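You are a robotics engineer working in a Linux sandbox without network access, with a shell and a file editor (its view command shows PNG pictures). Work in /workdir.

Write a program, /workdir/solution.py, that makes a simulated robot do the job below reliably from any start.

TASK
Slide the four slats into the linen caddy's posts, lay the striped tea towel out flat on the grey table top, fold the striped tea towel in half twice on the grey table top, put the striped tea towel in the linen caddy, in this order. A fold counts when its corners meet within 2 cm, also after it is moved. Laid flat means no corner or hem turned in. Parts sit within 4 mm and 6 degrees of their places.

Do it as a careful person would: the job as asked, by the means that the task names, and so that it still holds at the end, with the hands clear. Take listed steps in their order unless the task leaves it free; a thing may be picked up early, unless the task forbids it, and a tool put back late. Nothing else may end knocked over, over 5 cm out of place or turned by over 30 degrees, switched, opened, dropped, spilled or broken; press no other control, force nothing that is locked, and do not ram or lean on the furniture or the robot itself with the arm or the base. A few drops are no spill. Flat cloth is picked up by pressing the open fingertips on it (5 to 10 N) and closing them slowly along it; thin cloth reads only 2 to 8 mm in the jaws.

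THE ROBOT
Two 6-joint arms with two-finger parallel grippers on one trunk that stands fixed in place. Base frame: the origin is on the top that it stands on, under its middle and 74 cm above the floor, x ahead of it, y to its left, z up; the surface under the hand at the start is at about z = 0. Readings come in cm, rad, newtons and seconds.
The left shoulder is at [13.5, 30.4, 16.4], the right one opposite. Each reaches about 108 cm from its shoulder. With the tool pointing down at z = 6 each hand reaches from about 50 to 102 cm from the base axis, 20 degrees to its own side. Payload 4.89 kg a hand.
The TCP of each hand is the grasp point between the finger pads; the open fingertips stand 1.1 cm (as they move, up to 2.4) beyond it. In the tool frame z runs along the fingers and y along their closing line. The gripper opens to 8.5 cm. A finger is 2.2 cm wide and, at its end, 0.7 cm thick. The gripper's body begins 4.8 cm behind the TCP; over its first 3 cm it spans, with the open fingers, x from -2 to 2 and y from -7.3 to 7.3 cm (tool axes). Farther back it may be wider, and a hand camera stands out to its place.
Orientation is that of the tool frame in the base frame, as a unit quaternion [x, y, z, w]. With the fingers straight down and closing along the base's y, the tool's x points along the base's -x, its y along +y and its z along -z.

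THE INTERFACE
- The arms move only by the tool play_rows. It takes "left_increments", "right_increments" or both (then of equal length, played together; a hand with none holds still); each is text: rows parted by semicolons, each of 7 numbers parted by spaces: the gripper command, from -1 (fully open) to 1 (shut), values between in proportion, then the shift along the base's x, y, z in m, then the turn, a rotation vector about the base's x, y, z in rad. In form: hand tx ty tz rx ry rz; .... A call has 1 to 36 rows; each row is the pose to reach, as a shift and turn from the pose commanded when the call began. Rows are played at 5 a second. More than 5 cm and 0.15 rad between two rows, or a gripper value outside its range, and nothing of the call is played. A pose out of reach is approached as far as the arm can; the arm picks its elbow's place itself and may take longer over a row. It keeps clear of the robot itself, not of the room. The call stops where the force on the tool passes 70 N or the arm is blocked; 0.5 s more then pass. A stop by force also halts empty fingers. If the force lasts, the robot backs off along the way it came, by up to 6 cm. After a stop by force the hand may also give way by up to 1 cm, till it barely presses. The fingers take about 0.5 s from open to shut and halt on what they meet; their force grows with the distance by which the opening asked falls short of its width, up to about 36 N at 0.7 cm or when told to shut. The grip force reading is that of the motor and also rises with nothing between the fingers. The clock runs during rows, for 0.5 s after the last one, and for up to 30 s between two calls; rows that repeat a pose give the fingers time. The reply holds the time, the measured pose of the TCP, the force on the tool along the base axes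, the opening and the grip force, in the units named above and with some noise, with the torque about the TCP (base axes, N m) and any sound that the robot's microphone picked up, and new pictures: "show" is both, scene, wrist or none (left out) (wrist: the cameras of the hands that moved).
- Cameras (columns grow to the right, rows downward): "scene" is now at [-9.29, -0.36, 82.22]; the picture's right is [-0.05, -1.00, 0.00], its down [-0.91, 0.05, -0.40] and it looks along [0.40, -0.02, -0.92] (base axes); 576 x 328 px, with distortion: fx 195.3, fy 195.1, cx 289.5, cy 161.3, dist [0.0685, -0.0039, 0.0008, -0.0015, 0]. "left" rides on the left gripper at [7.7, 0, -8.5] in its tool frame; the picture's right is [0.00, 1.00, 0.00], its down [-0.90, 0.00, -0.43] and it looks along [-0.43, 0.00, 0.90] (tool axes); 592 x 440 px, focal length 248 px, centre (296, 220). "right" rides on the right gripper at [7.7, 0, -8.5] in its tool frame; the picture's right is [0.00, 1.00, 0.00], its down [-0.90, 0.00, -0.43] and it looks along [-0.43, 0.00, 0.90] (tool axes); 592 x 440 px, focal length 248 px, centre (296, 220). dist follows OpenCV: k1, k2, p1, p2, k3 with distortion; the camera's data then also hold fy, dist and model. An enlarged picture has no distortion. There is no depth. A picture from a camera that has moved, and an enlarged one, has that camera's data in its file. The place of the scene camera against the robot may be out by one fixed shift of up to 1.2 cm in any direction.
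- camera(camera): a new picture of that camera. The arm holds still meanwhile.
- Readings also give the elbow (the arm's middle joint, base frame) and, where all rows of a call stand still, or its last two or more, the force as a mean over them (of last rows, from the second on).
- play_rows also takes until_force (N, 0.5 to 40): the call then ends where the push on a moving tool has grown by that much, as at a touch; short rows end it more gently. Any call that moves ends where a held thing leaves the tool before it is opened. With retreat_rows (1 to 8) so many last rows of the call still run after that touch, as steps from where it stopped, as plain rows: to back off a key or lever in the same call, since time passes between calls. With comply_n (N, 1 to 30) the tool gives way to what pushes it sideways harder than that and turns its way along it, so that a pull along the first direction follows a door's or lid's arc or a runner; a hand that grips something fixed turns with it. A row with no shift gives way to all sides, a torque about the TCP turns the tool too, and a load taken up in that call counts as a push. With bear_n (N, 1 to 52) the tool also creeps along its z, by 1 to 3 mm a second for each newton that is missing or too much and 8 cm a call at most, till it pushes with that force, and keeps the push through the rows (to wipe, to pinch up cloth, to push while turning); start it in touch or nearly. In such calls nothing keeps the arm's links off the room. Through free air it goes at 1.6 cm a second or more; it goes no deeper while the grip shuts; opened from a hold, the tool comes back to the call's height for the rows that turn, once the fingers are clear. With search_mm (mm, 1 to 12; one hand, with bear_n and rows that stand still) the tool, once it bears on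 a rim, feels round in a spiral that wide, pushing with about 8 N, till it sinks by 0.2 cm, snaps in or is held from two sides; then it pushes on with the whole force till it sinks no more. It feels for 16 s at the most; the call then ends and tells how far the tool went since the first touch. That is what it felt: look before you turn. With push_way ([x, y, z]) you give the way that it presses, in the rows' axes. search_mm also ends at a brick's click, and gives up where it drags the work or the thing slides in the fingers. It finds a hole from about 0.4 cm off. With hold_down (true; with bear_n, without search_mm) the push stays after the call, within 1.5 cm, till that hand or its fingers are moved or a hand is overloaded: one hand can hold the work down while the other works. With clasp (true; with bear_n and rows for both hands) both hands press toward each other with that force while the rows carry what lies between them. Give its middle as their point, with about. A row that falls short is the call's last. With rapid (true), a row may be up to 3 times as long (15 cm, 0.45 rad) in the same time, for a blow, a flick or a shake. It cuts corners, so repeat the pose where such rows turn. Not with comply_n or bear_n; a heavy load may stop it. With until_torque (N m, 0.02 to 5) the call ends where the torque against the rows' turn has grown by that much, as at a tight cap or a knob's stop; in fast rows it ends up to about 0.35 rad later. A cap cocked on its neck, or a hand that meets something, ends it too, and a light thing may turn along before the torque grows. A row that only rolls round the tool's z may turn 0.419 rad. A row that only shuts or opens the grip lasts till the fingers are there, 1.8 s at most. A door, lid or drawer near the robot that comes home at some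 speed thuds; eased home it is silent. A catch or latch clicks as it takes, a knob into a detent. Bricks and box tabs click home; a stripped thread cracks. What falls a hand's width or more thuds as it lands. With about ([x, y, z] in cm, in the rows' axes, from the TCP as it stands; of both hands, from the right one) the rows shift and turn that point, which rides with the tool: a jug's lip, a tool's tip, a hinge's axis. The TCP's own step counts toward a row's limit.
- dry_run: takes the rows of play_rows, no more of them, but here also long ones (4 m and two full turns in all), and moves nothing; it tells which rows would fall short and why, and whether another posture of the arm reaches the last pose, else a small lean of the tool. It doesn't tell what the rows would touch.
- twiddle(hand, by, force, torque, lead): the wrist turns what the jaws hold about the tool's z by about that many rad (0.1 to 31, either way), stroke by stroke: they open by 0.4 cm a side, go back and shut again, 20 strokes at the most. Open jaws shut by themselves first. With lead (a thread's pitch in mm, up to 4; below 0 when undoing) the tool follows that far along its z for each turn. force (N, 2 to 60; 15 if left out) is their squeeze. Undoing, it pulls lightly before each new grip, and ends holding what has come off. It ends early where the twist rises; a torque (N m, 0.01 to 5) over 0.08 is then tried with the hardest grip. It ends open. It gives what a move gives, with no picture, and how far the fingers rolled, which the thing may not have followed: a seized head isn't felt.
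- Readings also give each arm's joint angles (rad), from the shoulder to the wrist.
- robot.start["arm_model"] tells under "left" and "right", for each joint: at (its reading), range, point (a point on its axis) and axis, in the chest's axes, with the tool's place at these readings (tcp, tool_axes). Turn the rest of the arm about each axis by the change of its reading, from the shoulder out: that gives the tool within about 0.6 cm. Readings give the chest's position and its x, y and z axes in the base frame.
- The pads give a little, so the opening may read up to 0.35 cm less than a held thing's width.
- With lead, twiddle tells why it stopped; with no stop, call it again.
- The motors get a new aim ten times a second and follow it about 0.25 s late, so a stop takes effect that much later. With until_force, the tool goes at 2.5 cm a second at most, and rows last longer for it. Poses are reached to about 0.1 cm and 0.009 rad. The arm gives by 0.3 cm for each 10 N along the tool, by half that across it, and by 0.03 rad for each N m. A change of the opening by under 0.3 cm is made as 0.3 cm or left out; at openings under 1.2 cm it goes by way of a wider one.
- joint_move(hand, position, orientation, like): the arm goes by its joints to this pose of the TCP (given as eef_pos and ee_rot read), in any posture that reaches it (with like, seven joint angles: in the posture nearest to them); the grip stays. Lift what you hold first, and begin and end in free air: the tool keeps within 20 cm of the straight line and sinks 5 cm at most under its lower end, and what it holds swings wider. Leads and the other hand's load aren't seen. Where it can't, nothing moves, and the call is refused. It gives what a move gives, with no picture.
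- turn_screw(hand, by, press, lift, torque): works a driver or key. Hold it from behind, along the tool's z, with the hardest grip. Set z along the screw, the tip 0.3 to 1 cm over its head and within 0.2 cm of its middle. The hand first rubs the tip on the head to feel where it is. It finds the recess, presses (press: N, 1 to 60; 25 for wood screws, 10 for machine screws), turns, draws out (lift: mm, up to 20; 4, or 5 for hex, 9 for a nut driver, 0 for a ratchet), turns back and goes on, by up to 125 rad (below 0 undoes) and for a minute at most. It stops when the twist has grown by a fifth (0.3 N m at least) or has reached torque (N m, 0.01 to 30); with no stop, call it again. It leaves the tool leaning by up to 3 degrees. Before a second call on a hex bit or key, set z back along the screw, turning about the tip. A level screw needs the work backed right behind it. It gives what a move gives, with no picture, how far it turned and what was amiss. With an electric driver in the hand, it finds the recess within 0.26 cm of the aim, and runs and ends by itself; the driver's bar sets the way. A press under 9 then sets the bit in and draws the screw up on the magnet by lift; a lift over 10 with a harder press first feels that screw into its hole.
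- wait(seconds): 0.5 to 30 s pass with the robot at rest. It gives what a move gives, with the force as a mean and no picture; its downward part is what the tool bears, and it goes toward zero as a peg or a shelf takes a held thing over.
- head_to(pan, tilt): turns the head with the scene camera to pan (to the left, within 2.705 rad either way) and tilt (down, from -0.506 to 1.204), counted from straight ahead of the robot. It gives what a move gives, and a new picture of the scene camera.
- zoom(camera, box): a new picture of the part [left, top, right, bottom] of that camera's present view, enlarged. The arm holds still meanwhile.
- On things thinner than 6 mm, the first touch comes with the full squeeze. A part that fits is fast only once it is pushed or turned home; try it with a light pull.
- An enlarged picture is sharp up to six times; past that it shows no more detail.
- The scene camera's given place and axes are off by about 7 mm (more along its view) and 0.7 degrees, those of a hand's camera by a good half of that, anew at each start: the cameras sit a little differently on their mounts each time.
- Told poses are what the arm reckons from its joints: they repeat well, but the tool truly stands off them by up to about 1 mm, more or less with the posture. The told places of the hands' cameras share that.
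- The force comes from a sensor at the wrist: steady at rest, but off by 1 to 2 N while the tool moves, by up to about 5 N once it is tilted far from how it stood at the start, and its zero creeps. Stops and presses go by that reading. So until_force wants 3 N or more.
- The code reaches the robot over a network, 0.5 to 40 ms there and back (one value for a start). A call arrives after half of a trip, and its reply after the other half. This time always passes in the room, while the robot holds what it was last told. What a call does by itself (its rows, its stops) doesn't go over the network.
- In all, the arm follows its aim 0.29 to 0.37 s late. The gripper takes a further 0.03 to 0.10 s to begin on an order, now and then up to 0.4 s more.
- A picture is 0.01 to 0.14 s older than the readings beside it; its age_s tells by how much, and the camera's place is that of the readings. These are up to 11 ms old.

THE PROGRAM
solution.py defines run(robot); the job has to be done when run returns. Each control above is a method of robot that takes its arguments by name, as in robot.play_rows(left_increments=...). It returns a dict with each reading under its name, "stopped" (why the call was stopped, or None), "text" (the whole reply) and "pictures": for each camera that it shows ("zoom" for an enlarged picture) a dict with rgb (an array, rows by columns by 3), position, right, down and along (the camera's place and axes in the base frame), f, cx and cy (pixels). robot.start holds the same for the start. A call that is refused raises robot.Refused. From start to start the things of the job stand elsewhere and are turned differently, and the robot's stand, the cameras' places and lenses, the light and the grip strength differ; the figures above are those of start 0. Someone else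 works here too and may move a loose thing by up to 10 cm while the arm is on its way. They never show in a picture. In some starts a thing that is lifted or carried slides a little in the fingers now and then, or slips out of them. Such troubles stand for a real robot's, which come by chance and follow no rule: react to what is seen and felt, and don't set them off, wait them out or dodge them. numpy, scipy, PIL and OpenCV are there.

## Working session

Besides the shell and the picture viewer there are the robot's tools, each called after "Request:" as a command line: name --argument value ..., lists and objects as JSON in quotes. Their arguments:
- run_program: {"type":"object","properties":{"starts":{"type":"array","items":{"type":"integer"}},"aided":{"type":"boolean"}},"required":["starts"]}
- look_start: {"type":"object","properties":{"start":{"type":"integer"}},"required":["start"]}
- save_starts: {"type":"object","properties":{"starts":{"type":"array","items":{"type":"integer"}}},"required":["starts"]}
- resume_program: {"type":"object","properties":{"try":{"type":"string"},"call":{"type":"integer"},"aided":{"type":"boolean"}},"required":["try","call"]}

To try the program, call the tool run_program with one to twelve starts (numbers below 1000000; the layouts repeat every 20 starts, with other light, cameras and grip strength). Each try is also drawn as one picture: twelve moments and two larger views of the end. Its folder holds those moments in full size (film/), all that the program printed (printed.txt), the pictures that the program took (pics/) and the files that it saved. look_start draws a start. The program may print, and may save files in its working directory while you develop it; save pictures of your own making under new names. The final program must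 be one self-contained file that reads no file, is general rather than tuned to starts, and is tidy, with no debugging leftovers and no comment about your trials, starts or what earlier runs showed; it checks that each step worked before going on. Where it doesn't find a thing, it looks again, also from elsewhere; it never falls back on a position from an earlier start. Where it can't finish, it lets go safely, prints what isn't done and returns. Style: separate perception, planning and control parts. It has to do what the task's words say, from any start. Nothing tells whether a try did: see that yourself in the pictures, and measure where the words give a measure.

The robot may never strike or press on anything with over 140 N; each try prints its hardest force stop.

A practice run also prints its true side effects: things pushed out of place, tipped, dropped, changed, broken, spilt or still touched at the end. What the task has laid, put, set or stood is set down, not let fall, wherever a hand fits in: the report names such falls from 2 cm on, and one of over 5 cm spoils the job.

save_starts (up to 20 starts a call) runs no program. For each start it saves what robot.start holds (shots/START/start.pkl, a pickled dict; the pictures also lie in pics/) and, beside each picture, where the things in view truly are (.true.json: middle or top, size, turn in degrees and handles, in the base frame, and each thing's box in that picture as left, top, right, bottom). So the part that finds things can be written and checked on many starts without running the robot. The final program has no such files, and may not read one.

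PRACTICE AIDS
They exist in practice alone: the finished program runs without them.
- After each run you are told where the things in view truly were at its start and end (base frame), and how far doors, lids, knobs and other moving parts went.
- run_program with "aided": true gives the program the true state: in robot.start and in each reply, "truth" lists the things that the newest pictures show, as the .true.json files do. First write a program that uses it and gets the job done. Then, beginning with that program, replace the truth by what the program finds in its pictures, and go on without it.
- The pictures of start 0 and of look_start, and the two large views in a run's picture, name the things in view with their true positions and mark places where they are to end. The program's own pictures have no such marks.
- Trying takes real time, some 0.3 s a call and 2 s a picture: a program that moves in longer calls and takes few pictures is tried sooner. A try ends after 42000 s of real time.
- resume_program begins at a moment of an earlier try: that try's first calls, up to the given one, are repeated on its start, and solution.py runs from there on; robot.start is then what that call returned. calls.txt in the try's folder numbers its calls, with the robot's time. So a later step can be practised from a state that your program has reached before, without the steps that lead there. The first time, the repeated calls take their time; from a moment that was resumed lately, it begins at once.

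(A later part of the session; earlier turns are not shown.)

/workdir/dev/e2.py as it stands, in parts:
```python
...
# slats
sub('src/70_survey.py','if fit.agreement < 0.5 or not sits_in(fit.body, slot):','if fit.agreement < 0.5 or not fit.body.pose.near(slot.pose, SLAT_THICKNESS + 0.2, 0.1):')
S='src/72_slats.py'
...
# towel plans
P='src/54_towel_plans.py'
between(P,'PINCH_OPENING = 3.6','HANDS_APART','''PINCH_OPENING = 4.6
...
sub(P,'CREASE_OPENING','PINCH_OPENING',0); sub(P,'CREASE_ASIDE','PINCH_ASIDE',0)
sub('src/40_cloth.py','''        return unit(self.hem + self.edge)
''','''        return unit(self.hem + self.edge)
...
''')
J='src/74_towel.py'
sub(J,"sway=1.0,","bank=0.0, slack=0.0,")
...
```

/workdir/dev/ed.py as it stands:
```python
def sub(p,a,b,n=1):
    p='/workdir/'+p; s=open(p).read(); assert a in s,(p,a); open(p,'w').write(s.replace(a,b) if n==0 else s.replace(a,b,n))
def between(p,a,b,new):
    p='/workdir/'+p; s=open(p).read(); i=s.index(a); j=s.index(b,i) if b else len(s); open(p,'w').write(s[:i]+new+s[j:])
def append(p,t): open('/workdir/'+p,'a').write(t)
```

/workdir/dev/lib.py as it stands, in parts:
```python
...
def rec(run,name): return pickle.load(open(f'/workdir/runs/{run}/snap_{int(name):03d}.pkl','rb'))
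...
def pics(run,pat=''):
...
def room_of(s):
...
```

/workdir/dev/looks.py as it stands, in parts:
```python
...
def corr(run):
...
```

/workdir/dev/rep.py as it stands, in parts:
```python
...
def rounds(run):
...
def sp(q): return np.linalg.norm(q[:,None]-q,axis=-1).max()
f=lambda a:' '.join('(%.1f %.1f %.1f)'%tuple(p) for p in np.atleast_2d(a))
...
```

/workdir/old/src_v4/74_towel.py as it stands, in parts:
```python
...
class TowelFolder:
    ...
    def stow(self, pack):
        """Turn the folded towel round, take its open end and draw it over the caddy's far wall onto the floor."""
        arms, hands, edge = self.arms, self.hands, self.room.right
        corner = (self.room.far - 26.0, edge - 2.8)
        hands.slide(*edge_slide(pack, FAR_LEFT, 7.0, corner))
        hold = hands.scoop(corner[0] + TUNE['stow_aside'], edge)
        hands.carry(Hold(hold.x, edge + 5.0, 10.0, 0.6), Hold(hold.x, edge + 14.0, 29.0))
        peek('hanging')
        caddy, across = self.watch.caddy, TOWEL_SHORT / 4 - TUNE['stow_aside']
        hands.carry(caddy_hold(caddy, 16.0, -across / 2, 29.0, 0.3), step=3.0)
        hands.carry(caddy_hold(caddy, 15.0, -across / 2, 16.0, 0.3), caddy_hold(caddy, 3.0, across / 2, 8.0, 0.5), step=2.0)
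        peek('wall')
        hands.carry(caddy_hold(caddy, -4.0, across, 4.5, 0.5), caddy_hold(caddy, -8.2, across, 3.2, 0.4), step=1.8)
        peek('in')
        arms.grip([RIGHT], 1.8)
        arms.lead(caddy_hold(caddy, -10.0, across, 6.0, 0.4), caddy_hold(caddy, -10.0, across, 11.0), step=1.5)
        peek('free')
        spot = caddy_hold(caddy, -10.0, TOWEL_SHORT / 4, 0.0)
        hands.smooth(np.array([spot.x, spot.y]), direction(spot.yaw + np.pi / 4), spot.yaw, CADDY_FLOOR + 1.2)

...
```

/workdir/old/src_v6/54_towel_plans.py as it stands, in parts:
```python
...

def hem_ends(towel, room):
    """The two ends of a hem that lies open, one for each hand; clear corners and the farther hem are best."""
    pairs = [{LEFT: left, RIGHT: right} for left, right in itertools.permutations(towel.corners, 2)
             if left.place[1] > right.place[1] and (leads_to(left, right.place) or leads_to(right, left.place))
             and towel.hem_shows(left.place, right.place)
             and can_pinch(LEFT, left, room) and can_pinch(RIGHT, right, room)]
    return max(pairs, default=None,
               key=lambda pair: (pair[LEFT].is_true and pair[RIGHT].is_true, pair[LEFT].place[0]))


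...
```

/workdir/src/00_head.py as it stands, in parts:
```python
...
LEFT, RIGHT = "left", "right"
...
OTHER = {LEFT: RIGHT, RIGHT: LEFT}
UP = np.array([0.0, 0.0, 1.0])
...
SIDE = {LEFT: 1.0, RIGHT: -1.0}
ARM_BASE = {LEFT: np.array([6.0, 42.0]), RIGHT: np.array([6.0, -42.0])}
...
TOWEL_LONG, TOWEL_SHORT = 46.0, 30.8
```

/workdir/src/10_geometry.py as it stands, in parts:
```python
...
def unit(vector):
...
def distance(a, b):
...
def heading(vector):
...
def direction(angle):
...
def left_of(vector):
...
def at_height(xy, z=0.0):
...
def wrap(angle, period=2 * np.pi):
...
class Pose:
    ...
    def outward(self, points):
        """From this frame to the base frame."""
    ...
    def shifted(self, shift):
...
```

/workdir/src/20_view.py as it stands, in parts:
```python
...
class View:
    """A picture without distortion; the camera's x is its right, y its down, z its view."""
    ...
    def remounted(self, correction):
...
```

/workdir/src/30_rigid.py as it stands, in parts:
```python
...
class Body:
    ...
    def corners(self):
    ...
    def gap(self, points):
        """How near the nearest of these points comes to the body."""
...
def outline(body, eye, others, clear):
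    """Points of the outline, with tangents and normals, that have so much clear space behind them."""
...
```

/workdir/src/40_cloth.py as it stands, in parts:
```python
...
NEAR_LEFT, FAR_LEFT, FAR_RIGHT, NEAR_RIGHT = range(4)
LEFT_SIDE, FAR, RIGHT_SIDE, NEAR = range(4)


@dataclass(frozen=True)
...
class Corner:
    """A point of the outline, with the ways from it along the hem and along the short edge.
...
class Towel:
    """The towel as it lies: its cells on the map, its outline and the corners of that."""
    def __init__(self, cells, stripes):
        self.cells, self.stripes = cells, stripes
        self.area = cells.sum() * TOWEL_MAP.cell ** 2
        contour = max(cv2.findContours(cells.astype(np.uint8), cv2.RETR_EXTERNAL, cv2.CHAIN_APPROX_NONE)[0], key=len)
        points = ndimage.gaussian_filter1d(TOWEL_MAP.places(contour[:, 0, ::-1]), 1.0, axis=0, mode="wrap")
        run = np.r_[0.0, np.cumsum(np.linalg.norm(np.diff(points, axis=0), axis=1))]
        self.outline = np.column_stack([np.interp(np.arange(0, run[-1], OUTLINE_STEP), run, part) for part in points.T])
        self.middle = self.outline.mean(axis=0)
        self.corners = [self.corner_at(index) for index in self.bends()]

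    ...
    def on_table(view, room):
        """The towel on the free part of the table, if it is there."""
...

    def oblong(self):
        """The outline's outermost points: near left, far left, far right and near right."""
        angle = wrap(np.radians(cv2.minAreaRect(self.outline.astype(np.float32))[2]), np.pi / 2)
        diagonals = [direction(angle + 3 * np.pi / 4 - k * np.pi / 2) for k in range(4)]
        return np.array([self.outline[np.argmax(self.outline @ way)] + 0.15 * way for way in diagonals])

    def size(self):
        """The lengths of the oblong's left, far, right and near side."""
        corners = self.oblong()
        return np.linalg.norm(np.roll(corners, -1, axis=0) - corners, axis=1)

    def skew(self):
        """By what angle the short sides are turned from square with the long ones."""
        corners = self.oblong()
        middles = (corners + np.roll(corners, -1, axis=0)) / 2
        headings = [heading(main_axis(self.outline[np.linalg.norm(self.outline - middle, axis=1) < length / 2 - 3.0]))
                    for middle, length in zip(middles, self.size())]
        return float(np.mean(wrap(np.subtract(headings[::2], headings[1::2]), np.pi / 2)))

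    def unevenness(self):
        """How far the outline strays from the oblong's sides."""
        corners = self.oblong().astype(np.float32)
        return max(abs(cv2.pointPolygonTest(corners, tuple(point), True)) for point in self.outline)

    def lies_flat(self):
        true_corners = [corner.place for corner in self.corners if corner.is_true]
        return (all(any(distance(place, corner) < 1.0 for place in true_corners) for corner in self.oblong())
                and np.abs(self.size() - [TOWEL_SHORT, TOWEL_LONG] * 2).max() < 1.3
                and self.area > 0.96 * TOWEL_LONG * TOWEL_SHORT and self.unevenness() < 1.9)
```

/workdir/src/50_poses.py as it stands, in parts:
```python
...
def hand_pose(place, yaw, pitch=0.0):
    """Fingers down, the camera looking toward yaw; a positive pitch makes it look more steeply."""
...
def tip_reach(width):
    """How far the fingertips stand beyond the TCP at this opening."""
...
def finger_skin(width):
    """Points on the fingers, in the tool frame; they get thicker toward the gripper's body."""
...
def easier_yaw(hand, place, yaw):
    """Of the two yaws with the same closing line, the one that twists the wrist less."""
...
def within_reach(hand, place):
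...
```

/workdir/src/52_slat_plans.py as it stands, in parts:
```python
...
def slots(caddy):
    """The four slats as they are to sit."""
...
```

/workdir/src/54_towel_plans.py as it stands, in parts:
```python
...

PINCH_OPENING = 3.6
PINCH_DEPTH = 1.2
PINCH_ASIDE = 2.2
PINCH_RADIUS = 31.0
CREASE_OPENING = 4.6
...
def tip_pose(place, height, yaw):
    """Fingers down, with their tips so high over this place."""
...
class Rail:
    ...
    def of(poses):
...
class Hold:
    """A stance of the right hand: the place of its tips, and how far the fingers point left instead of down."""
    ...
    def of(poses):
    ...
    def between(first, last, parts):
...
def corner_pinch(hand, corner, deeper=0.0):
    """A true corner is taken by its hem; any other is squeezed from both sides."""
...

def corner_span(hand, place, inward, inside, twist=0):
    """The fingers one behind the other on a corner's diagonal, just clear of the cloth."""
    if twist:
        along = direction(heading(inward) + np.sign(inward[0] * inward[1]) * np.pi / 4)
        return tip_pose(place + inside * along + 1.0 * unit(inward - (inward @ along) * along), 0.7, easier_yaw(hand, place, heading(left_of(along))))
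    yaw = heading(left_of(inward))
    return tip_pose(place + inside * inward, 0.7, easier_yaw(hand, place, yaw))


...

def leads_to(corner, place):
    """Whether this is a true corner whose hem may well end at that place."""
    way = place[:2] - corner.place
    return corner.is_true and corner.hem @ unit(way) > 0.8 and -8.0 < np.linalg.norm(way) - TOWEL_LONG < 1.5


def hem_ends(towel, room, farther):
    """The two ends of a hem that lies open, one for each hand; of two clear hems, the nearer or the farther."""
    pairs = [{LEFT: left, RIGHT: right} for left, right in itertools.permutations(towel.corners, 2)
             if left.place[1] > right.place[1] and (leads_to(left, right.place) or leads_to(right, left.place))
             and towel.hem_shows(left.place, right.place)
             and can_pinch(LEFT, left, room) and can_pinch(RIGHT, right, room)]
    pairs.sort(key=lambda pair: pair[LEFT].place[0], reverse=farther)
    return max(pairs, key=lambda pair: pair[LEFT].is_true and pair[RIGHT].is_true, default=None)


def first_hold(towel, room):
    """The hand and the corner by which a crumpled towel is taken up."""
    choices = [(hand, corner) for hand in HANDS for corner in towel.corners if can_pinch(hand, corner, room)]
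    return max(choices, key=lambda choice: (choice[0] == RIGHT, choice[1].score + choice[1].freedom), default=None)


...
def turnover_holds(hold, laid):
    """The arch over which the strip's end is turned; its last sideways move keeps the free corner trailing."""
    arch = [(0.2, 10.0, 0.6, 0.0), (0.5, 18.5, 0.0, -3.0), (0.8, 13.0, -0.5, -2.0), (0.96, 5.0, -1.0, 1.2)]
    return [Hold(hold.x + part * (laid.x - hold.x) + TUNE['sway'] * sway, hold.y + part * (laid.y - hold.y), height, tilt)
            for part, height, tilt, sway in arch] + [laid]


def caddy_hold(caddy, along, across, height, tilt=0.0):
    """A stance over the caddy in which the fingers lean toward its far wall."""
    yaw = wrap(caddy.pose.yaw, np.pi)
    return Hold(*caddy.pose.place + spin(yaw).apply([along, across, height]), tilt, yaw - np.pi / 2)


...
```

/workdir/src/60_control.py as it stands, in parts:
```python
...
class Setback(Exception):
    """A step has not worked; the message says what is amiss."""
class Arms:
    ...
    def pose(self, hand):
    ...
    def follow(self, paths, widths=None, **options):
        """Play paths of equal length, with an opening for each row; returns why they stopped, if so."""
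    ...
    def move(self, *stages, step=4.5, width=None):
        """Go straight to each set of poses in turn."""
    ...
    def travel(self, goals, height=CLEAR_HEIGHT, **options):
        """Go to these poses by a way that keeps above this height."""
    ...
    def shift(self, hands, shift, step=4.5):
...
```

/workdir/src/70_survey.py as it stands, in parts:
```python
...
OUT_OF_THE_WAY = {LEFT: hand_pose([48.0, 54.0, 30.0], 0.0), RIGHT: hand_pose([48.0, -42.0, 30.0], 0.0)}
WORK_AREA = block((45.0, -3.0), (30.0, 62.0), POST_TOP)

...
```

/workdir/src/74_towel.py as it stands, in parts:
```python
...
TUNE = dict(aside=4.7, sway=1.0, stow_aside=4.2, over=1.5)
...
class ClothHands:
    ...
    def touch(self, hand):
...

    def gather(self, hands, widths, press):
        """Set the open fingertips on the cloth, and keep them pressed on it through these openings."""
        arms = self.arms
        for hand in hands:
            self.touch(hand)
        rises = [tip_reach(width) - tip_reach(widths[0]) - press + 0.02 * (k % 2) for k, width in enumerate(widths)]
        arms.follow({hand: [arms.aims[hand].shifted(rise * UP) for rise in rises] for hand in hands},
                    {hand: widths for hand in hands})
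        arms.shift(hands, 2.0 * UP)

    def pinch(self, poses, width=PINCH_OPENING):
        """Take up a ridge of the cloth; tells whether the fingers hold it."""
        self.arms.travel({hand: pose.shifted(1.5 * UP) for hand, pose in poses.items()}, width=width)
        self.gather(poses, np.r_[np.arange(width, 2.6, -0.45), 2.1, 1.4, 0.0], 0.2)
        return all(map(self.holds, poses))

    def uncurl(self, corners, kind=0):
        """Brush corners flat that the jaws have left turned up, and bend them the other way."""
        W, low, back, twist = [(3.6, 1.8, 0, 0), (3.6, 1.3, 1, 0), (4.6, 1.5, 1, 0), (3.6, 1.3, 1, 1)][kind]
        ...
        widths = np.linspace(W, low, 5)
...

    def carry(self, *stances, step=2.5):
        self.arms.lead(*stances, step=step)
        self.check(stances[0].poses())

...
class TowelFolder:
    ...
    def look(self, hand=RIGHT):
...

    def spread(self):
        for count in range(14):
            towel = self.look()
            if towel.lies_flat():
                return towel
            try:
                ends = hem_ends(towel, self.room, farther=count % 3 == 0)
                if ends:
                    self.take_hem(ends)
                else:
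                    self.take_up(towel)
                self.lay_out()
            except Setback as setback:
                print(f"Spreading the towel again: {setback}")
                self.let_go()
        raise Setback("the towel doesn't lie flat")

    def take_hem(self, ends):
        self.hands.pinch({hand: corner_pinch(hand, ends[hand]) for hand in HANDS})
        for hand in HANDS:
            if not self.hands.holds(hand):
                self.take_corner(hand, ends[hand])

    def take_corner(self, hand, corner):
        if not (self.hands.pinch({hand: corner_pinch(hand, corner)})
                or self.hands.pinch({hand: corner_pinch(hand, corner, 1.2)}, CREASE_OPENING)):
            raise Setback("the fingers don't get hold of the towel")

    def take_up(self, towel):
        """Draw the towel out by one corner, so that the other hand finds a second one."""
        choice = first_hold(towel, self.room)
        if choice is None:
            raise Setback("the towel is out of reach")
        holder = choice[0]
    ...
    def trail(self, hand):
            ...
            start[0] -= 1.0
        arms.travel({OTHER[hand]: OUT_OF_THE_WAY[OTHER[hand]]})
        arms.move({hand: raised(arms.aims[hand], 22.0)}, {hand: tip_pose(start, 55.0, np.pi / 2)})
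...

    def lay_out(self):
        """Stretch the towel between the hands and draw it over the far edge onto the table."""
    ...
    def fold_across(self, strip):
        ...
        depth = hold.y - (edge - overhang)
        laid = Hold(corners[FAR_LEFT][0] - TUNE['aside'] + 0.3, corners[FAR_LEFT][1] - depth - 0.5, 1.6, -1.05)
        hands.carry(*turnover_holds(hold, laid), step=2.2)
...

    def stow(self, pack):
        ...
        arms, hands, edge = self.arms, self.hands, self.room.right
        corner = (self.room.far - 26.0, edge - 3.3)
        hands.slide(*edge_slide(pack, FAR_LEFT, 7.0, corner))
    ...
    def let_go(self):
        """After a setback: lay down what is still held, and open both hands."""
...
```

View /workdir/v/a.png

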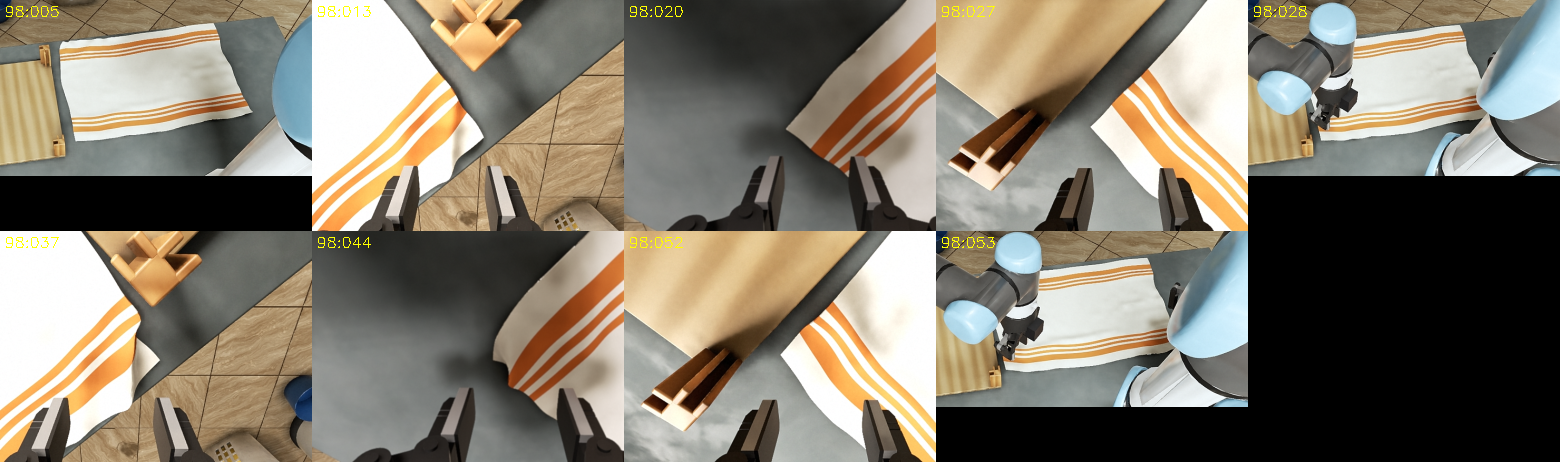

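```bash
cd /workdir; cat > dev/t27.py <<'E'
import sys; sys.path.insert(0,'/workdir/dev')
from rep import *
for run in sorted(glob.glob('/workdir/runs/'+sys.argv[1]+'*')):
    for S in rounds(run):
        if 'stowed' not in S: continue
        i=S['i']; print(run[14:], list(S['tune'].values()))
        for k in sys.argv[2:]:
            if k in S: d=S[k][0][i]; print('   %-9s #%d'%(k,S[k][2]),'%.1f'%sp(d),f(d-(S[k][1] if S[k][1].ndim==1 else d[0]*[1,1,0])))
E
python3 dev/t27.py 059 fold2 s_gripped s_in stowed | head -85; grep -h STAGE -A1 runs/059_start95/log.txt | cut -c1-30
```

```text
059_start84 [4.7, 1.0, 3.2, 1.5]
   fold2     #284 2.1 (0.0 0.0 0.1) (0.4 -1.4 1.0) (-0.3 -0.6 0.9) (0.6 -1.9 0.8)
   s_gripped #301 4.6 (-1.9 -0.2 -1.8) (-2.6 -2.9 1.2) (-1.3 -3.7 1.2) (-2.7 -1.9 0.7)
   s_in      #308 6.0 (0.2 2.2 -2.0) (-1.1 2.7 2.8) (-1.4 1.3 3.7) (-0.8 2.5 1.9)
   stowed    #318 5.3 (0.0 0.0 0.9) (-4.2 1.1 2.5) (-4.7 0.1 3.4) (-3.9 1.8 1.3)
059_start84 [4.7, 0.0, 3.2, 0.0]
   fold2     #467 5.7 (0.0 0.0 0.1) (-3.0 2.0 0.4) (-0.3 -2.9 1.2) (-1.0 -0.7 1.2)
   s_gripped #484 3.9 (-2.5 -0.2 -0.8) (0.7 0.2 -0.2) (-2.8 -0.4 0.3) (-2.0 -2.4 1.0)
   s_in      #491 3.7 (-0.9 2.4 -1.0) (-0.0 -0.6 -0.3) (-0.1 2.7 0.3) (-0.9 1.8 2.3)
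   stowed    #501 5.4 (0.0 0.0 0.9) (-1.0 -3.6 1.5) (3.1 -0.1 2.0) (1.2 -1.0 2.2)
059_start85 [4.7, 0.0, 3.2, 1.5]
   fold2     #244 2.9 (0.0 0.0 0.1) (-0.2 0.2 0.2) (-1.0 -2.1 0.4) (0.1 0.1 1.9)
   s_gripped #261 2.8 (-1.9 -2.6 0.1) (-2.2 -2.7 0.3) (-1.6 -0.5 0.2) (-2.8 -2.3 1.9)
   s_in      #268 2.7 (-1.1 1.9 2.1) (-1.1 1.8 2.3) (-0.2 1.5 0.4) (0.2 2.2 3.0)
   stowed    #278 2.8 (0.0 0.0 0.9) (0.0 -0.4 1.2) (2.6 -0.7 1.2) (0.2 0.1 2.5)
059_start86 [4.7, 1.0, 3.2, 0.0]
   fold2     #380 2.6 (0.0 0.0 0.1) (-0.3 -0.8 1.0) (-2.4 0.1 0.6) (-0.1 -0.6 1.5)
   s_gripped #397 3.0 (-0.5 -0.3 -0.1) (-1.7 -2.3 0.9) (0.5 -2.8 1.1) (-2.1 -2.5 1.1)
   s_in      #404 2.9 (-0.3 0.9 0.4) (-0.9 1.8 2.2) (-1.1 -0.6 2.8) (-0.9 2.0 2.5)
   stowed    #414 3.6 (0.0 0.0 0.9) (1.0 -0.6 2.1) (0.7 -3.4 1.9) (1.1 -0.8 2.1)
059_start87 [4.7, 0.0, 3.2, 0.0]
   fold2     #280 2.1 (0.0 0.0 0.1) (-0.1 0.4 0.2) (-0.1 -0.6 0.6) (-1.6 0.7 1.2)
   s_gripped #297 2.2 (-0.3 -2.4 0.6) (0.0 -3.2 0.9) (-0.3 -2.6 0.8) (1.5 -3.5 1.2)
   s_in      #304 2.3 (-1.0 0.4 2.2) (-1.3 -0.1 3.2) (-0.9 0.2 2.5) (-1.2 -1.6 3.3)
   stowed    #314 2.6 (0.0 0.0 0.9) (-0.3 -0.6 1.0) (0.7 -0.7 1.3) (0.1 -2.3 2.1)
059_start87 [4.7, 1.0, 3.2, 1.5]
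   fold2     #437 5.4 (0.0 0.0 0.1) (-0.3 0.8 0.2) (-5.0 -1.0 0.5) (0.3 0.1 0.1)
   s_gripped #454 6.2 (-2.5 -2.2 0.4) (-2.4 -2.9 0.9) (2.5 -0.9 0.4) (-3.5 -2.4 0.7)
   s_in      #461 5.8 (-1.4 2.5 1.8) (-1.0 2.5 2.8) (-0.2 -2.4 0.8) (-0.8 3.2 2.2)
   stowed    #471 5.9 (0.0 0.0 0.9) (-0.7 -0.5 1.1) (2.7 -5.1 1.3) (0.8 0.5 1.0)
059_start88 [4.7, 1.0, 4.2, 1.5]
   fold2     #263 2.0 (0.0 0.0 0.1) (0.6 -1.1 0.5) (-0.2 -0.4 1.0) (0.5 -1.8 0.9)
   s_gripped #280 3.0 (-3.3 -0.7 -1.2) (-4.4 -2.0 0.6) (-3.5 -2.8 1.0) (-4.3 -1.4 0.6)
   s_in      #287 3.0 (-1.7 2.7 -0.2) (-0.9 4.4 2.0) (-1.0 3.3 2.7) (-0.5 4.0 1.5)
   stowed    #297 2.5 (0.0 0.0 0.9) (1.0 0.5 1.3) (0.7 -0.9 1.9) (2.4 0.2 1.6)
059_start88 [4.7, 0.0, 4.2, 0.0]
   fold2     #422 2.2 (0.0 0.0 0.1) (0.5 -1.0 0.3) (-0.5 -0.7 0.4) (-0.5 -1.5 1.6)
   s_gripped #439 2.2 (-3.9 -3.0 0.0) (-4.5 -2.2 -0.3) (-3.6 -2.4 0.2) (-3.7 -1.3 1.4)
   s_in      #446 3.6 (-2.7 3.8 1.9) (-2.5 4.1 1.0) (-1.9 3.1 2.0) (0.7 2.9 2.0)
   stowed    #456 2.2 (0.0 0.0 0.9) (1.0 0.6 1.1) (0.9 -0.6 1.2) (1.4 0.7 2.5)
059_start89 [4.7, 0.0, 4.2, 1.5]
   fold2     #230 2.1 (0.0 0.0 0.1) (0.1 0.4 0.5) (0.7 -0.5 0.4) (-0.6 0.3 1.9)
   s_gripped #247 2.3 (-3.4 -2.6 -0.0) (-3.7 -2.9 0.5) (-4.5 -2.1 0.5) (-2.9 -2.4 2.1)
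   s_in      #254 3.0 (-2.2 3.2 1.7) (-1.4 3.8 2.6) (-1.3 4.5 1.7) (0.4 2.5 3.1)
   stowed    #264 2.1 (0.0 0.0 0.9) (-0.2 -0.1 1.4) (0.8 0.6 1.3) (0.3 -0.9 2.7)
059_start89 [4.7, 1.0, 4.2, 0.0]
   fold2     #415 3.1 (0.0 0.0 0.1) (-1.0 0.9 1.0) (0.4 -1.8 0.7) (-0.2 -1.0 1.5)
   s_gripped #432 3.0 (-4.6 -2.0 -0.4) (-3.2 -2.2 1.9) (-5.1 -0.2 0.7) (-4.3 -0.7 1.9)
   s_in      #439 4.2 (-2.7 3.9 0.5) (0.0 3.6 3.0) (0.1 5.0 0.5) (1.4 4.2 1.3)
   stowed    #449 3.3 (0.0 0.0 0.9) (-1.0 -1.3 2.0) (2.0 0.1 1.5) (1.9 0.0 2.5)
059_start90 [4.7, 1.0, 4.2, 0.0]
   fold2     #240 2.0 (0.0 0.0 0.3) (-0.2 0.3 0.4) (0.7 -0.6 0.2) (-0.5 -0.2 1.8)
   s_gripped #257 2.3 (-3.9 -2.5 0.5) (-3.9 -2.7 0.8) (-4.8 -2.0 0.5) (-3.3 -1.9 2.2)
   s_in      #264 3.1 (-2.2 2.5 1.0) (-1.5 3.9 2.6) (-1.3 4.7 1.6) (0.1 3.6 2.7)
   stowed    #274 3.2 (0.0 0.0 0.9) (-1.4 1.2 0.9) (-0.5 2.2 0.9) (-1.6 2.6 1.8)
059_start92 [4.7, 1.0, 3.2, 1.5]
   fold2     #241 1.6 (0.0 0.0 0.6) (0.1 0.7 0.9) (0.6 -0.8 1.0) (-0.2 0.0 1.5)
   s_gripped #258 1.6 (-2.4 -2.3 0.4) (-2.5 -2.8 1.1) (-3.2 -1.5 0.4) (-2.5 -2.1 1.2)
   s_in      #265 1.8 (-1.1 2.7 1.8) (-1.1 2.6 2.8) (-0.7 3.2 1.2) (-0.3 2.6 2.2)
   stowed    #275 1.9 (0.0 0.0 1.4) (-0.6 -0.3 1.5) (1.1 0.5 1.4) (0.3 0.0 2.0)
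059_start94 [4.7, 1.0, 3.2, 0.0]
   fold2     #273 3.4 (0.0 0.0 0.1) (-0.1 -0.9 0.3) (-3.1 0.7 0.3) (-0.6 -0.2 1.0)
   s_gripped #290 4.2 (-2.3 -0.9 -0.3) (-2.2 -1.9 0.4) (0.8 -3.5 0.8) (-1.8 -2.6 0.8)
   s_in      #297 4.6 (-1.2 2.2 0.4) (-1.1 2.1 1.9) (-1.5 -1.4 3.3) (-1.1 1.6 2.4)
   stowed    #307 4.2 (0.0 0.0 1.2) (1.3 0.2 1.1) (0.9 -3.4 3.3) (0.9 -0.9 1.5)
059_start94 [4.7, 0.0, 3.2, 1.5]
   fold2     #438 2.1 (0.0 0.0 0.1) (0.5 -0.8 0.7) (-0.1 -0.5 1.3) (0.5 -1.6 1.4)
   s_gripped #455 1.7 (-2.4 -2.6 0.5) (-3.1 -2.1 0.5) (-2.6 -2.3 0.7) (-3.2 -1.2 0.9)
   s_in      #462 1.5 (-1.4 2.5 2.3) (-0.9 3.3 1.8) (-1.0 2.3 2.2) (-0.3 3.0 1.5)
   stowed    #472 2.6 (0.0 0.0 0.9) (0.7 0.8 1.5) (1.1 -0.1 1.9) (2.3 0.9 1.8)
059_start95 [4.7, 0.0, 3.2, 0.0]
   fold2     #232 2.3 (0.0 0.0 0.1) (-0.2 0.2 0.2) (0.6 -1.1 0.3) (-0.9 -0.2 1.8)
   s_gripped #249 3.4 (-2.6 0.0 -0.5) (-2.5 -0.9 -0.2) (-3.4 -2.3 0.6) (-2.4 -2.9 1.2)
   s_in      #256 3.5 (-0.8 2.4 -0.5) (-1.2 2.2 0.4) (-0.8 3.1 2.3) (-1.0 2.2 3.0)
   stowed    #266 2.1 (0.0 0.0 0.9) (-0.5 -0.6 0.9) (0.8 0.2 1.2) (0.5 -1.0 2.7)
059_start95 [4.7, 1.0, 3.2, 1.5]
   fold2     #389 1.5 (0.0 0.0 0.1) (-0.3 0.6 0.7) (0.0 -0.9 0.7) (-0.4 -0.5 1.3)
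   s_gripped #406 1.9 (-2.8 -2.6 0.1) (-2.7 -3.3 0.3) (-3.1 -1.7 0.6) (-2.7 -1.7 1.4)
   s_in      #413 2.2 (-1.9 2.5 1.9) (-2.0 2.5 2.6) (-1.0 3.0 1.5) (0.1 2.6 2.1)
   stowed    #423 2.1 (0.0 0.0 0.9) (-0.6 -0.4 1.5) (1.1 0.0 1.5) (1.3 -0.7 2.4)
STAGE slats 122
TEST {'aside': 4.7, 'sway': 0.
--
STAGE flat 186
#187 t=342.4 go/fold_lengthwis
--
STAGE fold1 206
#207 t=385.5 go/fold_across/sl
--
STAGE fold2 232
#233 t=439.9 go/closeups/view_
--
STAGE stowed 266
TEST {'aside': 4.7, 'sway': 1.
--
STAGE flat 344
#345 t=702.5 go/fold_lengthwis
--
STAGE fold1 363
#364 t=754.1 go/fold_across/sl
--
STAGE fold2 389
#390 t=808.7 go/closeups/view_
--
STAGE stowed 423
```

```bash
cd /workdir/dev; cat > e.py <<'E'
from ed import *
T='src/74_towel.py'; P='src/54_towel_plans.py'; C='src/40_cloth.py'
between(C,'    def oblong(self','    def size(self','''    def oblong(self):
        """The outline's outermost points: near left, far left, far right and near right."""
        return np.array([self.outline[np.argmax(self.outline @ way)] + 0.15 * way for way in unit(QUARTERS @ self.axes)])

    def squared(self, index):
        """The oblong's corner as it would lie if its tip weren't turned up."""
        across, along = QUARTERS[index][:, None] * self.axes
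        near = self.outline[np.linalg.norm(self.outline - self.oblong()[index], axis=1) < 4.5]
        return Corner((near @ across).max() * across + (near @ along).max() * along, -along, -across, 1.0, 1.0)

''')
sub(C,"        self.middle = self.outline.mean(axis=0)\n","        angle = wrap(np.radians(cv2.minAreaRect(self.outline.astype(np.float32))[2]), np.pi / 2)\n        self.axes = np.array([direction(angle), left_of(direction(angle))])\n")
sub(C,"LEFT_SIDE, FAR, RIGHT_SIDE, NEAR = range(4)\n","LEFT_SIDE, FAR, RIGHT_SIDE, NEAR = range(4)\nQUARTERS = np.array([[-1, 1], [1, 1], [1, -1], [-1, -1]])\n")
E
python3 e.py; grep -n "\.middle" ../src/*.py; cat > t28.py <<'E'
from looks import *
import re
for run in sorted(glob.glob('/workdir/runs/059*')):
    run=os.path.basename(run); s=int(run.split('start')[1])
    for p in pics(run,'look/overview'):
        r=rec(run,p); th=[t for t in r['truth'] if 'own_corners' in t]
        if not th or th[0]['lies_open']<0.85: continue
        t=Towel.on_table(View.of(r['pic']).remounted(corr(run)[r['cam']]),room_of(s)); c=np.array(th[0]['own_corners'])
        K=[t.squared(k) for k in range(4)]; o=''
        for k in K:
            q=c[np.argmin(np.linalg.norm(c[:,:2]-k.place,axis=1))]; d=q[:2]-k.place; o+=' (%.1f %.1f z%.1f)'%(d@k.hem,d@k.edge,q[2])
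        P=np.array([k.place for k in K])
        print(s,p,int(t.lies_flat()),'%.2f %.2f'%(th[0]['lies_open'],t.area/46/30.8),np.linalg.norm(np.roll(P,-1,0)-P,axis=1).round(1),o)
E
python3 t28.py
```

```text
84 220 0 0.90 0.92 [24.7 46.3 31.8 46.3]  (5.1 5.1 z1.7) (0.1 0.8 z0.1) (0.3 0.3 z1.1) (0.5 0.5 z1.2)
84 240 1 0.99 1.02 [31.8 46.5 30.8 45.9]  (0.5 0.7 z1.4) (1.5 1.0 z1.5) (0.2 0.5 z0.1) (0.2 0.2 z0.1)
84 399 0 0.97 1.00 [31.9 46.6 31.2 45.1]  (0.5 0.1 z1.2) (0.7 1.0 z1.5) (0.4 0.7 z0.1) (1.1 0.2 z0.1)
84 421 1 1.00 1.03 [32.  46.5 32.1 46.5]  (0.4 0.2 z1.0) (0.6 0.9 z1.5) (0.5 0.4 z0.1) (0.5 0.7 z0.6)
85 198 1 0.99 1.03 [31.9 46.5 32.1 45.9]  (0.4 0.3 z0.9) (0.2 0.7 z0.1) (0.6 0.5 z1.1) (0.6 0.8 z1.2)
86 238 0 0.99 1.02 [31.8 47.  31.9 45.8]  (2.8 2.4 z1.8) (0.5 0.9 z0.7) (1.1 0.9 z2.2) (0.5 0.7 z1.2)
86 263 0 1.00 1.03 [32.1 46.4 32.2 45.8]  (0.5 0.5 z0.1) (1.3 0.5 z0.1) (0.1 0.8 z0.1) (0.1 0.1 z0.1)
86 284 0 0.99 1.02 [32.  46.5 30.8 46.2]  (0.4 0.2 z0.1) (1.1 0.7 z0.1) (0.2 0.9 z0.1) (1.2 -0.1 z0.2)
86 304 0 0.98 1.00 [32.1 46.5 31.9 44.7]  (0.6 0.2 z0.1) (1.2 0.8 z0.1) (0.2 0.8 z0.1) (0.1 0.1 z0.4)
86 332 1 1.00 1.03 [31.5 46.3 31.9 45.6]  (0.7 0.6 z1.8) (0.5 1.2 z1.2) (0.2 0.4 z0.1) (0.6 0.7 z1.5)
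86 468 0 0.99 1.01 [31.7 46.5 30.6 46. ]  (0.6 0.0 z0.5) (0.5 1.1 z0.1) (0.3 0.7 z0.1) (0.7 0.6 z0.1)
86 487 0 1.00 1.03 [31.8 46.8 31.8 46.4]  (2.2 1.6 z1.8) (0.5 0.9 z0.9) (0.7 0.7 z1.5) (0.6 0.6 z1.3)
86 507 1 0.99 1.02 [32.  46.6 32.3 45.4]  (0.3 0.2 z0.2) (1.0 0.7 z0.1) (0.4 0.8 z0.1) (0.3 0.0 z0.1)
87 192 0 0.98 1.02 [31.8 46.6 31.8 45.3]  (0.6 0.2 z1.4) (0.2 0.8 z0.1) (0.5 0.6 z1.1) (0.5 0.4 z1.0)
87 213 0 1.00 1.02 [32.1 46.4 32.1 45.4]  (0.7 0.8 z1.2) (0.4 0.6 z0.4) (0.2 0.7 z0.1) (0.2 -0.1 z0.2)
87 234 1 1.00 1.04 [32.1 46.3 32.  46.3]  (0.2 0.3 z1.3) (0.4 0.9 z0.1) (0.2 0.2 z0.1) (0.7 0.5 z1.2)
87 391 1 1.00 1.03 [32.  46.5 31.9 45.8]  (0.2 0.3 z1.2) (0.1 0.8 z0.4) (0.7 0.9 z1.2) (0.6 0.1 z0.1)
88 219 1 0.99 1.02 [31.8 46.4 31.4 45.9]  (0.3 0.7 z1.3) (0.5 0.3 z0.4) (0.2 0.4 z0.1) (0.4 0.0 z0.1)
88 378 1 1.00 1.03 [31.7 46.4 32.3 46. ]  (0.0 0.4 z0.1) (0.2 0.2 z0.1) (0.9 1.0 z1.3) (0.6 1.0 z1.3)
89 164 0 0.99 1.01 [31.8 46.3 30.9 45.6]  (0.5 0.3 z0.1) (0.3 0.2 z0.6) (0.3 0.7 z0.1) (0.3 1.8 z0.1)
89 184 1 1.00 1.04 [32.3 47.  31.8 46.3]  (0.3 0.7 z1.3) (0.4 0.7 z0.9) (0.9 0.9 z1.8) (0.6 1.0 z1.2)
89 369 1 1.00 1.02 [31.5 46.  31.7 46.2]  (0.4 0.7 z1.6) (0.5 1.4 z1.6) (0.3 0.1 z0.1) (0.6 0.7 z1.3)
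90 193 1 0.99 1.02 [31.8 46.4 31.7 45.7]  (0.7 0.0 z0.7) (0.3 0.6 z0.1) (0.4 0.4 z1.1) (0.4 0.5 z1.3)
90 440 0 0.86 0.88 [30.5 39.7 32.  41.5]  (0.6 1.6 z0.1) (0.2 0.4 z0.1) (1.0 0.8 z0.5) (4.4 2.7 z0.1)
90 461 0 1.00 1.02 [31.7 46.4 31.9 45.1]  (0.6 1.6 z2.1) (0.2 0.7 z0.6) (0.5 0.4 z0.1) (0.7 0.1 z0.1)
91 196 0 0.86 0.87 [26.3 46.2 30.4 45.7]  (2.6 4.1 z0.5) (0.0 1.2 z0.1) (0.3 0.3 z1.3) (0.7 0.9 z1.9)
91 217 0 0.99 1.02 [32.  46.4 31.  46.1]  (0.5 0.7 z1.3) (1.5 1.2 z0.9) (0.3 0.5 z0.1) (0.5 0.2 z0.1)
91 237 0 0.99 1.02 [32.1 46.6 30.5 46.3]  (0.5 0.6 z1.1) (1.5 1.2 z0.9) (0.3 0.6 z0.1) (0.8 1.0 z0.1)
91 258 0 0.99 1.01 [32.  46.6 31.8 44.8]  (0.6 0.5 z1.1) (1.4 1.2 z0.9) (0.2 0.7 z0.1) (3.1 3.2 z0.1)
91 287 0 0.99 1.01 [32.2 46.7 31.9 45.2]  (0.6 0.6 z1.0) (1.4 1.2 z0.9) (0.2 0.8 z0.1) (3.3 3.2 z0.1)
91 316 0 0.88 0.90 [27.1 46.2 29.6 46. ]  (1.2 3.9 z1.3) (0.4 1.2 z0.1) (3.1 3.4 z1.0) (0.6 1.8 z1.5)
91 346 0 0.89 0.90 [31.4 46.6 27.4 45. ]  (1.0 0.4 z1.4) (1.3 1.2 z1.2) (0.3 0.6 z0.1) (2.8 1.3 z1.0)
91 367 0 0.90 0.91 [27.5 46.3 29.5 47. ]  (2.5 3.9 z0.8) (0.5 0.8 z0.1) (3.0 3.6 z0.8) (0.6 2.0 z1.4)
91 399 0 0.88 0.89 [31.4 46.6 27.4 44.9]  (0.9 0.4 z1.5) (1.4 1.3 z1.1) (0.3 0.7 z0.1) (2.9 1.5 z1.2)
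91 431 0 0.89 0.90 [27.3 46.  29.9 46. ]  (1.2 3.5 z1.5) (0.3 1.0 z0.1) (3.1 3.7 z1.0) (0.8 1.8 z1.7)
92 172 0 0.85 0.86 [31.7 46.  21.7 45.3]  (0.9 0.0 z0.1) (0.6 0.8 z1.1) (-0.0 1.3 z0.1) (0.0 1.0 z0.1)
92 195 1 1.00 1.03 [32.3 46.3 31.6 46.1]  (0.8 0.1 z0.1) (0.3 1.1 z0.8) (0.1 0.1 z0.1) (0.5 0.7 z1.3)
92 402 0 0.86 0.88 [26.1 45.5 31.3 45.4]  (3.6 4.7 z0.3) (0.1 1.0 z1.2) (0.4 0.7 z0.1) (0.5 0.3 z1.5)
92 425 0 1.00 1.03 [32.5 47.1 32.  46.1]  (0.1 0.6 z0.1) (1.8 0.8 z0.1) (0.5 0.9 z0.1) (0.7 1.1 z1.6)
92 446 0 0.99 1.02 [31.5 46.2 31.5 46. ]  (1.0 0.0 z0.5) (0.5 0.8 z0.1) (0.4 0.6 z0.1) (1.0 1.3 z1.6)
94 227 1 1.00 1.03 [31.7 46.4 32.1 46. ]  (0.5 0.0 z1.2) (0.2 0.8 z0.1) (0.5 0.8 z1.1) (0.5 0.4 z1.1)
94 391 1 1.00 1.03 [31.7 46.5 31.8 46. ]  (0.3 0.1 z0.2) (0.9 0.4 z0.9) (0.3 0.5 z0.1) (0.3 -0.1 z0.1)
95 186 1 1.00 1.02 [31.7 46.5 32.  46.1]  (1.1 0.5 z1.9) (0.0 0.5 z0.1) (0.6 0.4 z1.2) (0.6 0.8 z1.3)
95 344 1 1.00 1.03 [32.  46.7 32.  46. ]  (0.2 0.3 z1.0) (0.2 0.6 z0.8) (0.7 0.2 z0.1) (0.6 0.7 z1.1)
```

```bash
cd /workdir/dev; cat > e.py <<'E'
from ed import *
T='src/74_towel.py'; P='src/54_towel_plans.py'; C='src/40_cloth.py'
sub(C,"axis=1) < 4.5]","axis=1) < 3.0]")
between(C,"    def skew(self","    def unevenness","")
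sub(C,"    def lies_flat(self):","""    def lies_open(self):
        return self.area > 0.85 * TOWEL_LONG * TOWEL_SHORT and self.size()[[NEAR, FAR]].min() > TOWEL_LONG - 8.0

    def lies_flat(self):""")
between(P,"def corner_span(","def leads_to(",'''def is_free(hand, pose, width, room):
    """Whether the fingers can be set down on the table in this pose."""
    fingers = pose.outward(finger_skin(width))
    return (distance(pose.place[:2], ARM_BASE[hand]) > PINCH_RADIUS - 1.0 and within_reach(hand, pose.place + 8.0 * UP)
            and pose.place[0] < room.far - 0.5 and pose.place[1] > room.right + 0.5
            and min(wall.gap(fingers) for wall in [room.caddy, *slots(room.caddy)]) > 0.2)


def can_pinch(hand, corner, room):
    return is_free(hand, corner_pinch(hand, corner), CREASE_OPENING, room)


def brush_stroke(hand, corner, room):
    """From well inside a corner out over its tip, with the fingertips just clear of one layer."""
    end = np.minimum(corner.place - 3.5 * corner.inward, [np.inf, room.left - 2.2])
    while not within_reach(hand, at_height(end, 8.0)):
        end += 0.5 * corner.inward
    return [tip_pose(place, 0.45, -SIDE[hand] * np.pi / 2) for place in (corner.place + 8.0 * corner.inward, end)]


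def uncurl_stroke(hand, corner):
    """Out along a corner's diagonal, until the leading finger is over its tip."""
    yaw = easier_yaw(hand, corner.place, heading(left_of(corner.inward)))
    return [tip_pose(corner.place + (PINCH_OPENING / 2 + inside) * corner.inward, 0.7, yaw) for inside in (3.2, 1.2)]


''')
between(P,"def hem_ends(","    pairs = [",'''def hem_ends(towel, room):
    """The two ends of a hem, one for each hand. By its far hem the towel is turned over, which bares tucked corners."""
''')
between(P,"    pairs.sort(","def first_hold",'''    clear = [pair for pair in pairs if pair[LEFT].is_true and pair[RIGHT].is_true and not towel.lies_open()]
    return max(clear or pairs, key=lambda pair: pair[LEFT].place[0], default=None)


''')
sub(P,"PINCH_OPENING = 3.6\n","DIAGONALS = ({LEFT: NEAR_LEFT, RIGHT: FAR_RIGHT}, {LEFT: FAR_LEFT, RIGHT: NEAR_RIGHT})\nPINCH_OPENING = 3.6\n")
between(P,"    arch = [","def caddy_hold",'''    arch = TUNE['arch']
    return [Hold(hold.x + part * (laid.x - hold.x), hold.y + part * (laid.y - hold.y), *rest) for part, *rest in arch] + [laid]


''')
between(T,"    def uncurl(self","    def carry(self",'''    def brush(self, strokes, width):
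        """Take each hand to the start of its stroke and along it."""
        starts, ends = (dict(zip(strokes, poses)) for poses in zip(*strokes.values()))
        self.arms.travel(starts, height=10.0, width=width)
        self.arms.move(ends, step=1.2)

    def uncurl(self, strokes):
        """Bend corners that the jaws have left turned up the other way, and spread them again."""
        self.brush(strokes, PINCH_OPENING)
        widths = np.linspace(PINCH_OPENING, TUNE['low'], 5)
        inward = {hand: unit(start.place - end.place) * TUNE['keep'] for hand, (start, end) in strokes.items()}
        self.gather(inward, np.r_[widths, widths[-2::-1]], 0.12)

''')
between(T,"    def gather(self","    def pinch(self",'''    def gather(self, anchors, widths, press):
        """Press the open fingertips on the cloth through these openings; the finger on each hand's anchor side stays put."""
        arms = self.arms
        for hand in anchors:
            self.touch(hand)
        rises = [tip_reach(width) - tip_reach(widths[0]) - press + 0.02 * (k % 2) for k, width in enumerate(widths)]
        paths = {hand: [arms.aims[hand].shifted(rise * UP + (widths[0] - width) / 2 * anchor)
                        for rise, width in zip(rises, widths)] for hand, anchor in anchors.items()}
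        arms.follow(paths, dict.fromkeys(anchors, widths))
        arms.shift(anchors, 2.0 * UP)

''')
sub(T,"self.gather(poses, np.r_","self.gather(dict.fromkeys(poses, 0.0), np.r_")
between(T,"    def spread(self","    def take_hem",'''    def spread(self):
        for _ in range(12):
            try:
                towel = self.smooth_corners(self.look())
                if towel.lies_flat():
                    return towel
                ends = hem_ends(towel, self.room)
                if ends:
                    self.take_hem(ends)
                else:
                    self.take_up(towel)
                self.lay_out()
            except Setback as setback:
                print(f"Spreading the towel again: {setback}")
                self.let_go()
        raise Setback("the towel doesn't lie flat")

    def smooth_corners(self, towel):
        """Brush out what is turned in on an open towel, and take the curl out of its corners."""
        if towel.lies_open() and not towel.lies_flat():
            for pair in DIAGONALS:
                self.hands.brush({hand: brush_stroke(hand, towel.squared(k), self.room) for hand, k in pair.items()}, 1.5)
            towel = self.look()
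        if towel.lies_flat():
            for pair in DIAGONALS:
                strokes = {hand: uncurl_stroke(hand, towel.squared(k)) for hand, k in pair.items()}
                strokes = {hand: stroke for hand, stroke in strokes.items() if is_free(hand, stroke[1], PINCH_OPENING, self.room)}
                if strokes:
                    self.hands.uncurl(strokes)
            towel = self.look()
        return towel

''')
sub(T,"arms.travel({OTHER[hand]: OUT_OF_THE_WAY[OTHER[hand]]})","arms.travel({OTHER[hand]: FAR_ASIDE[OTHER[hand]]})")
sub('src/70_survey.py',"WORK_AREA =","FAR_ASIDE = OUT_OF_THE_WAY | {RIGHT: hand_pose([48.0, -66.0, 30.0], 0.0)}\nWORK_AREA =")
sub(T,"corner = (self.room.far - 26.0, edge - 3.3)","corner = (self.room.far - 26.0, edge - 2.8)")
sub(T,"corners[FAR_LEFT][1] - depth - 0.5","corners[FAR_LEFT][1] - depth - 0.1")
E
python3 e.py; cd ..; grep -n "def spreading_rail" -A12 src/54_towel_plans.py; grep -n "def hanging_rail" -A10 src/54_towel_plans.py; grep -h "Spreading\|FAILED" runs/059*/printed.txt | cut -c1-170 | sort | uniq -c
```

```text
170:def spreading_rail(room, span):
171-    """Where the held hem is laid, so that the towel lies on the table and the right hand can pinch it again."""
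172-    rail = replace(hanging_rail(room, span, 0.5), x=room.far - TOWEL_SHORT - 0.5, lean=0.0)
173-    if span > TOWEL_LONG:
174-        rail = replace(rail, x=min(rail.x + 4.0, 37.0))
175-    while (distance(rail.poses()[RIGHT].place[:2], ARM_BASE[RIGHT]) < PINCH_RADIUS + 2.0
176-           and rail.y - span / 2 > room.right + 5.0):
177-        rail = replace(rail, y=rail.y - 0.5)
178-    return rail
179-
180-
181-def crease_rail(towel):
182-    """The pinches on the line that halves the flat towel lengthwise."""
159:def hanging_rail(room, span, height):
160-    """Where the towel hangs free beyond the table's far edge; the hands lean out as far as that needs."""
161-    rail = Rail(room.far + 3.0, room.left - CADDY_BERTH - max(span + 2 * PINCH_ASIDE, TOWEL_LONG) / 2, height, span)
162-    while rail.lean < 0.55:
163-        wrist = rail.poses()[LEFT].outward(-TOOL_LENGTH * UP)
164-        if reach_to_spare(LEFT, wrist - TOOL_LENGTH * UP) > 0.5:
165-            break
166-        rail = replace(rail, lean=rail.lean + 0.05)
167-    return rail
168-
169-
      2 FAILED a pose is out of reach
      1 FAILED a slat won't go into its posts
      1 ROUND FAILED a pose is out of reach
      1 ROUND FAILED stopped in row 3 (left hand): the arm was blocked (arm near the other arm); the commanded pose is now the measured one
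      1 Spreading the towel again: the fingers don't get hold of the towel
      1 Spreading the towel again: the towel is not in the fingers
```

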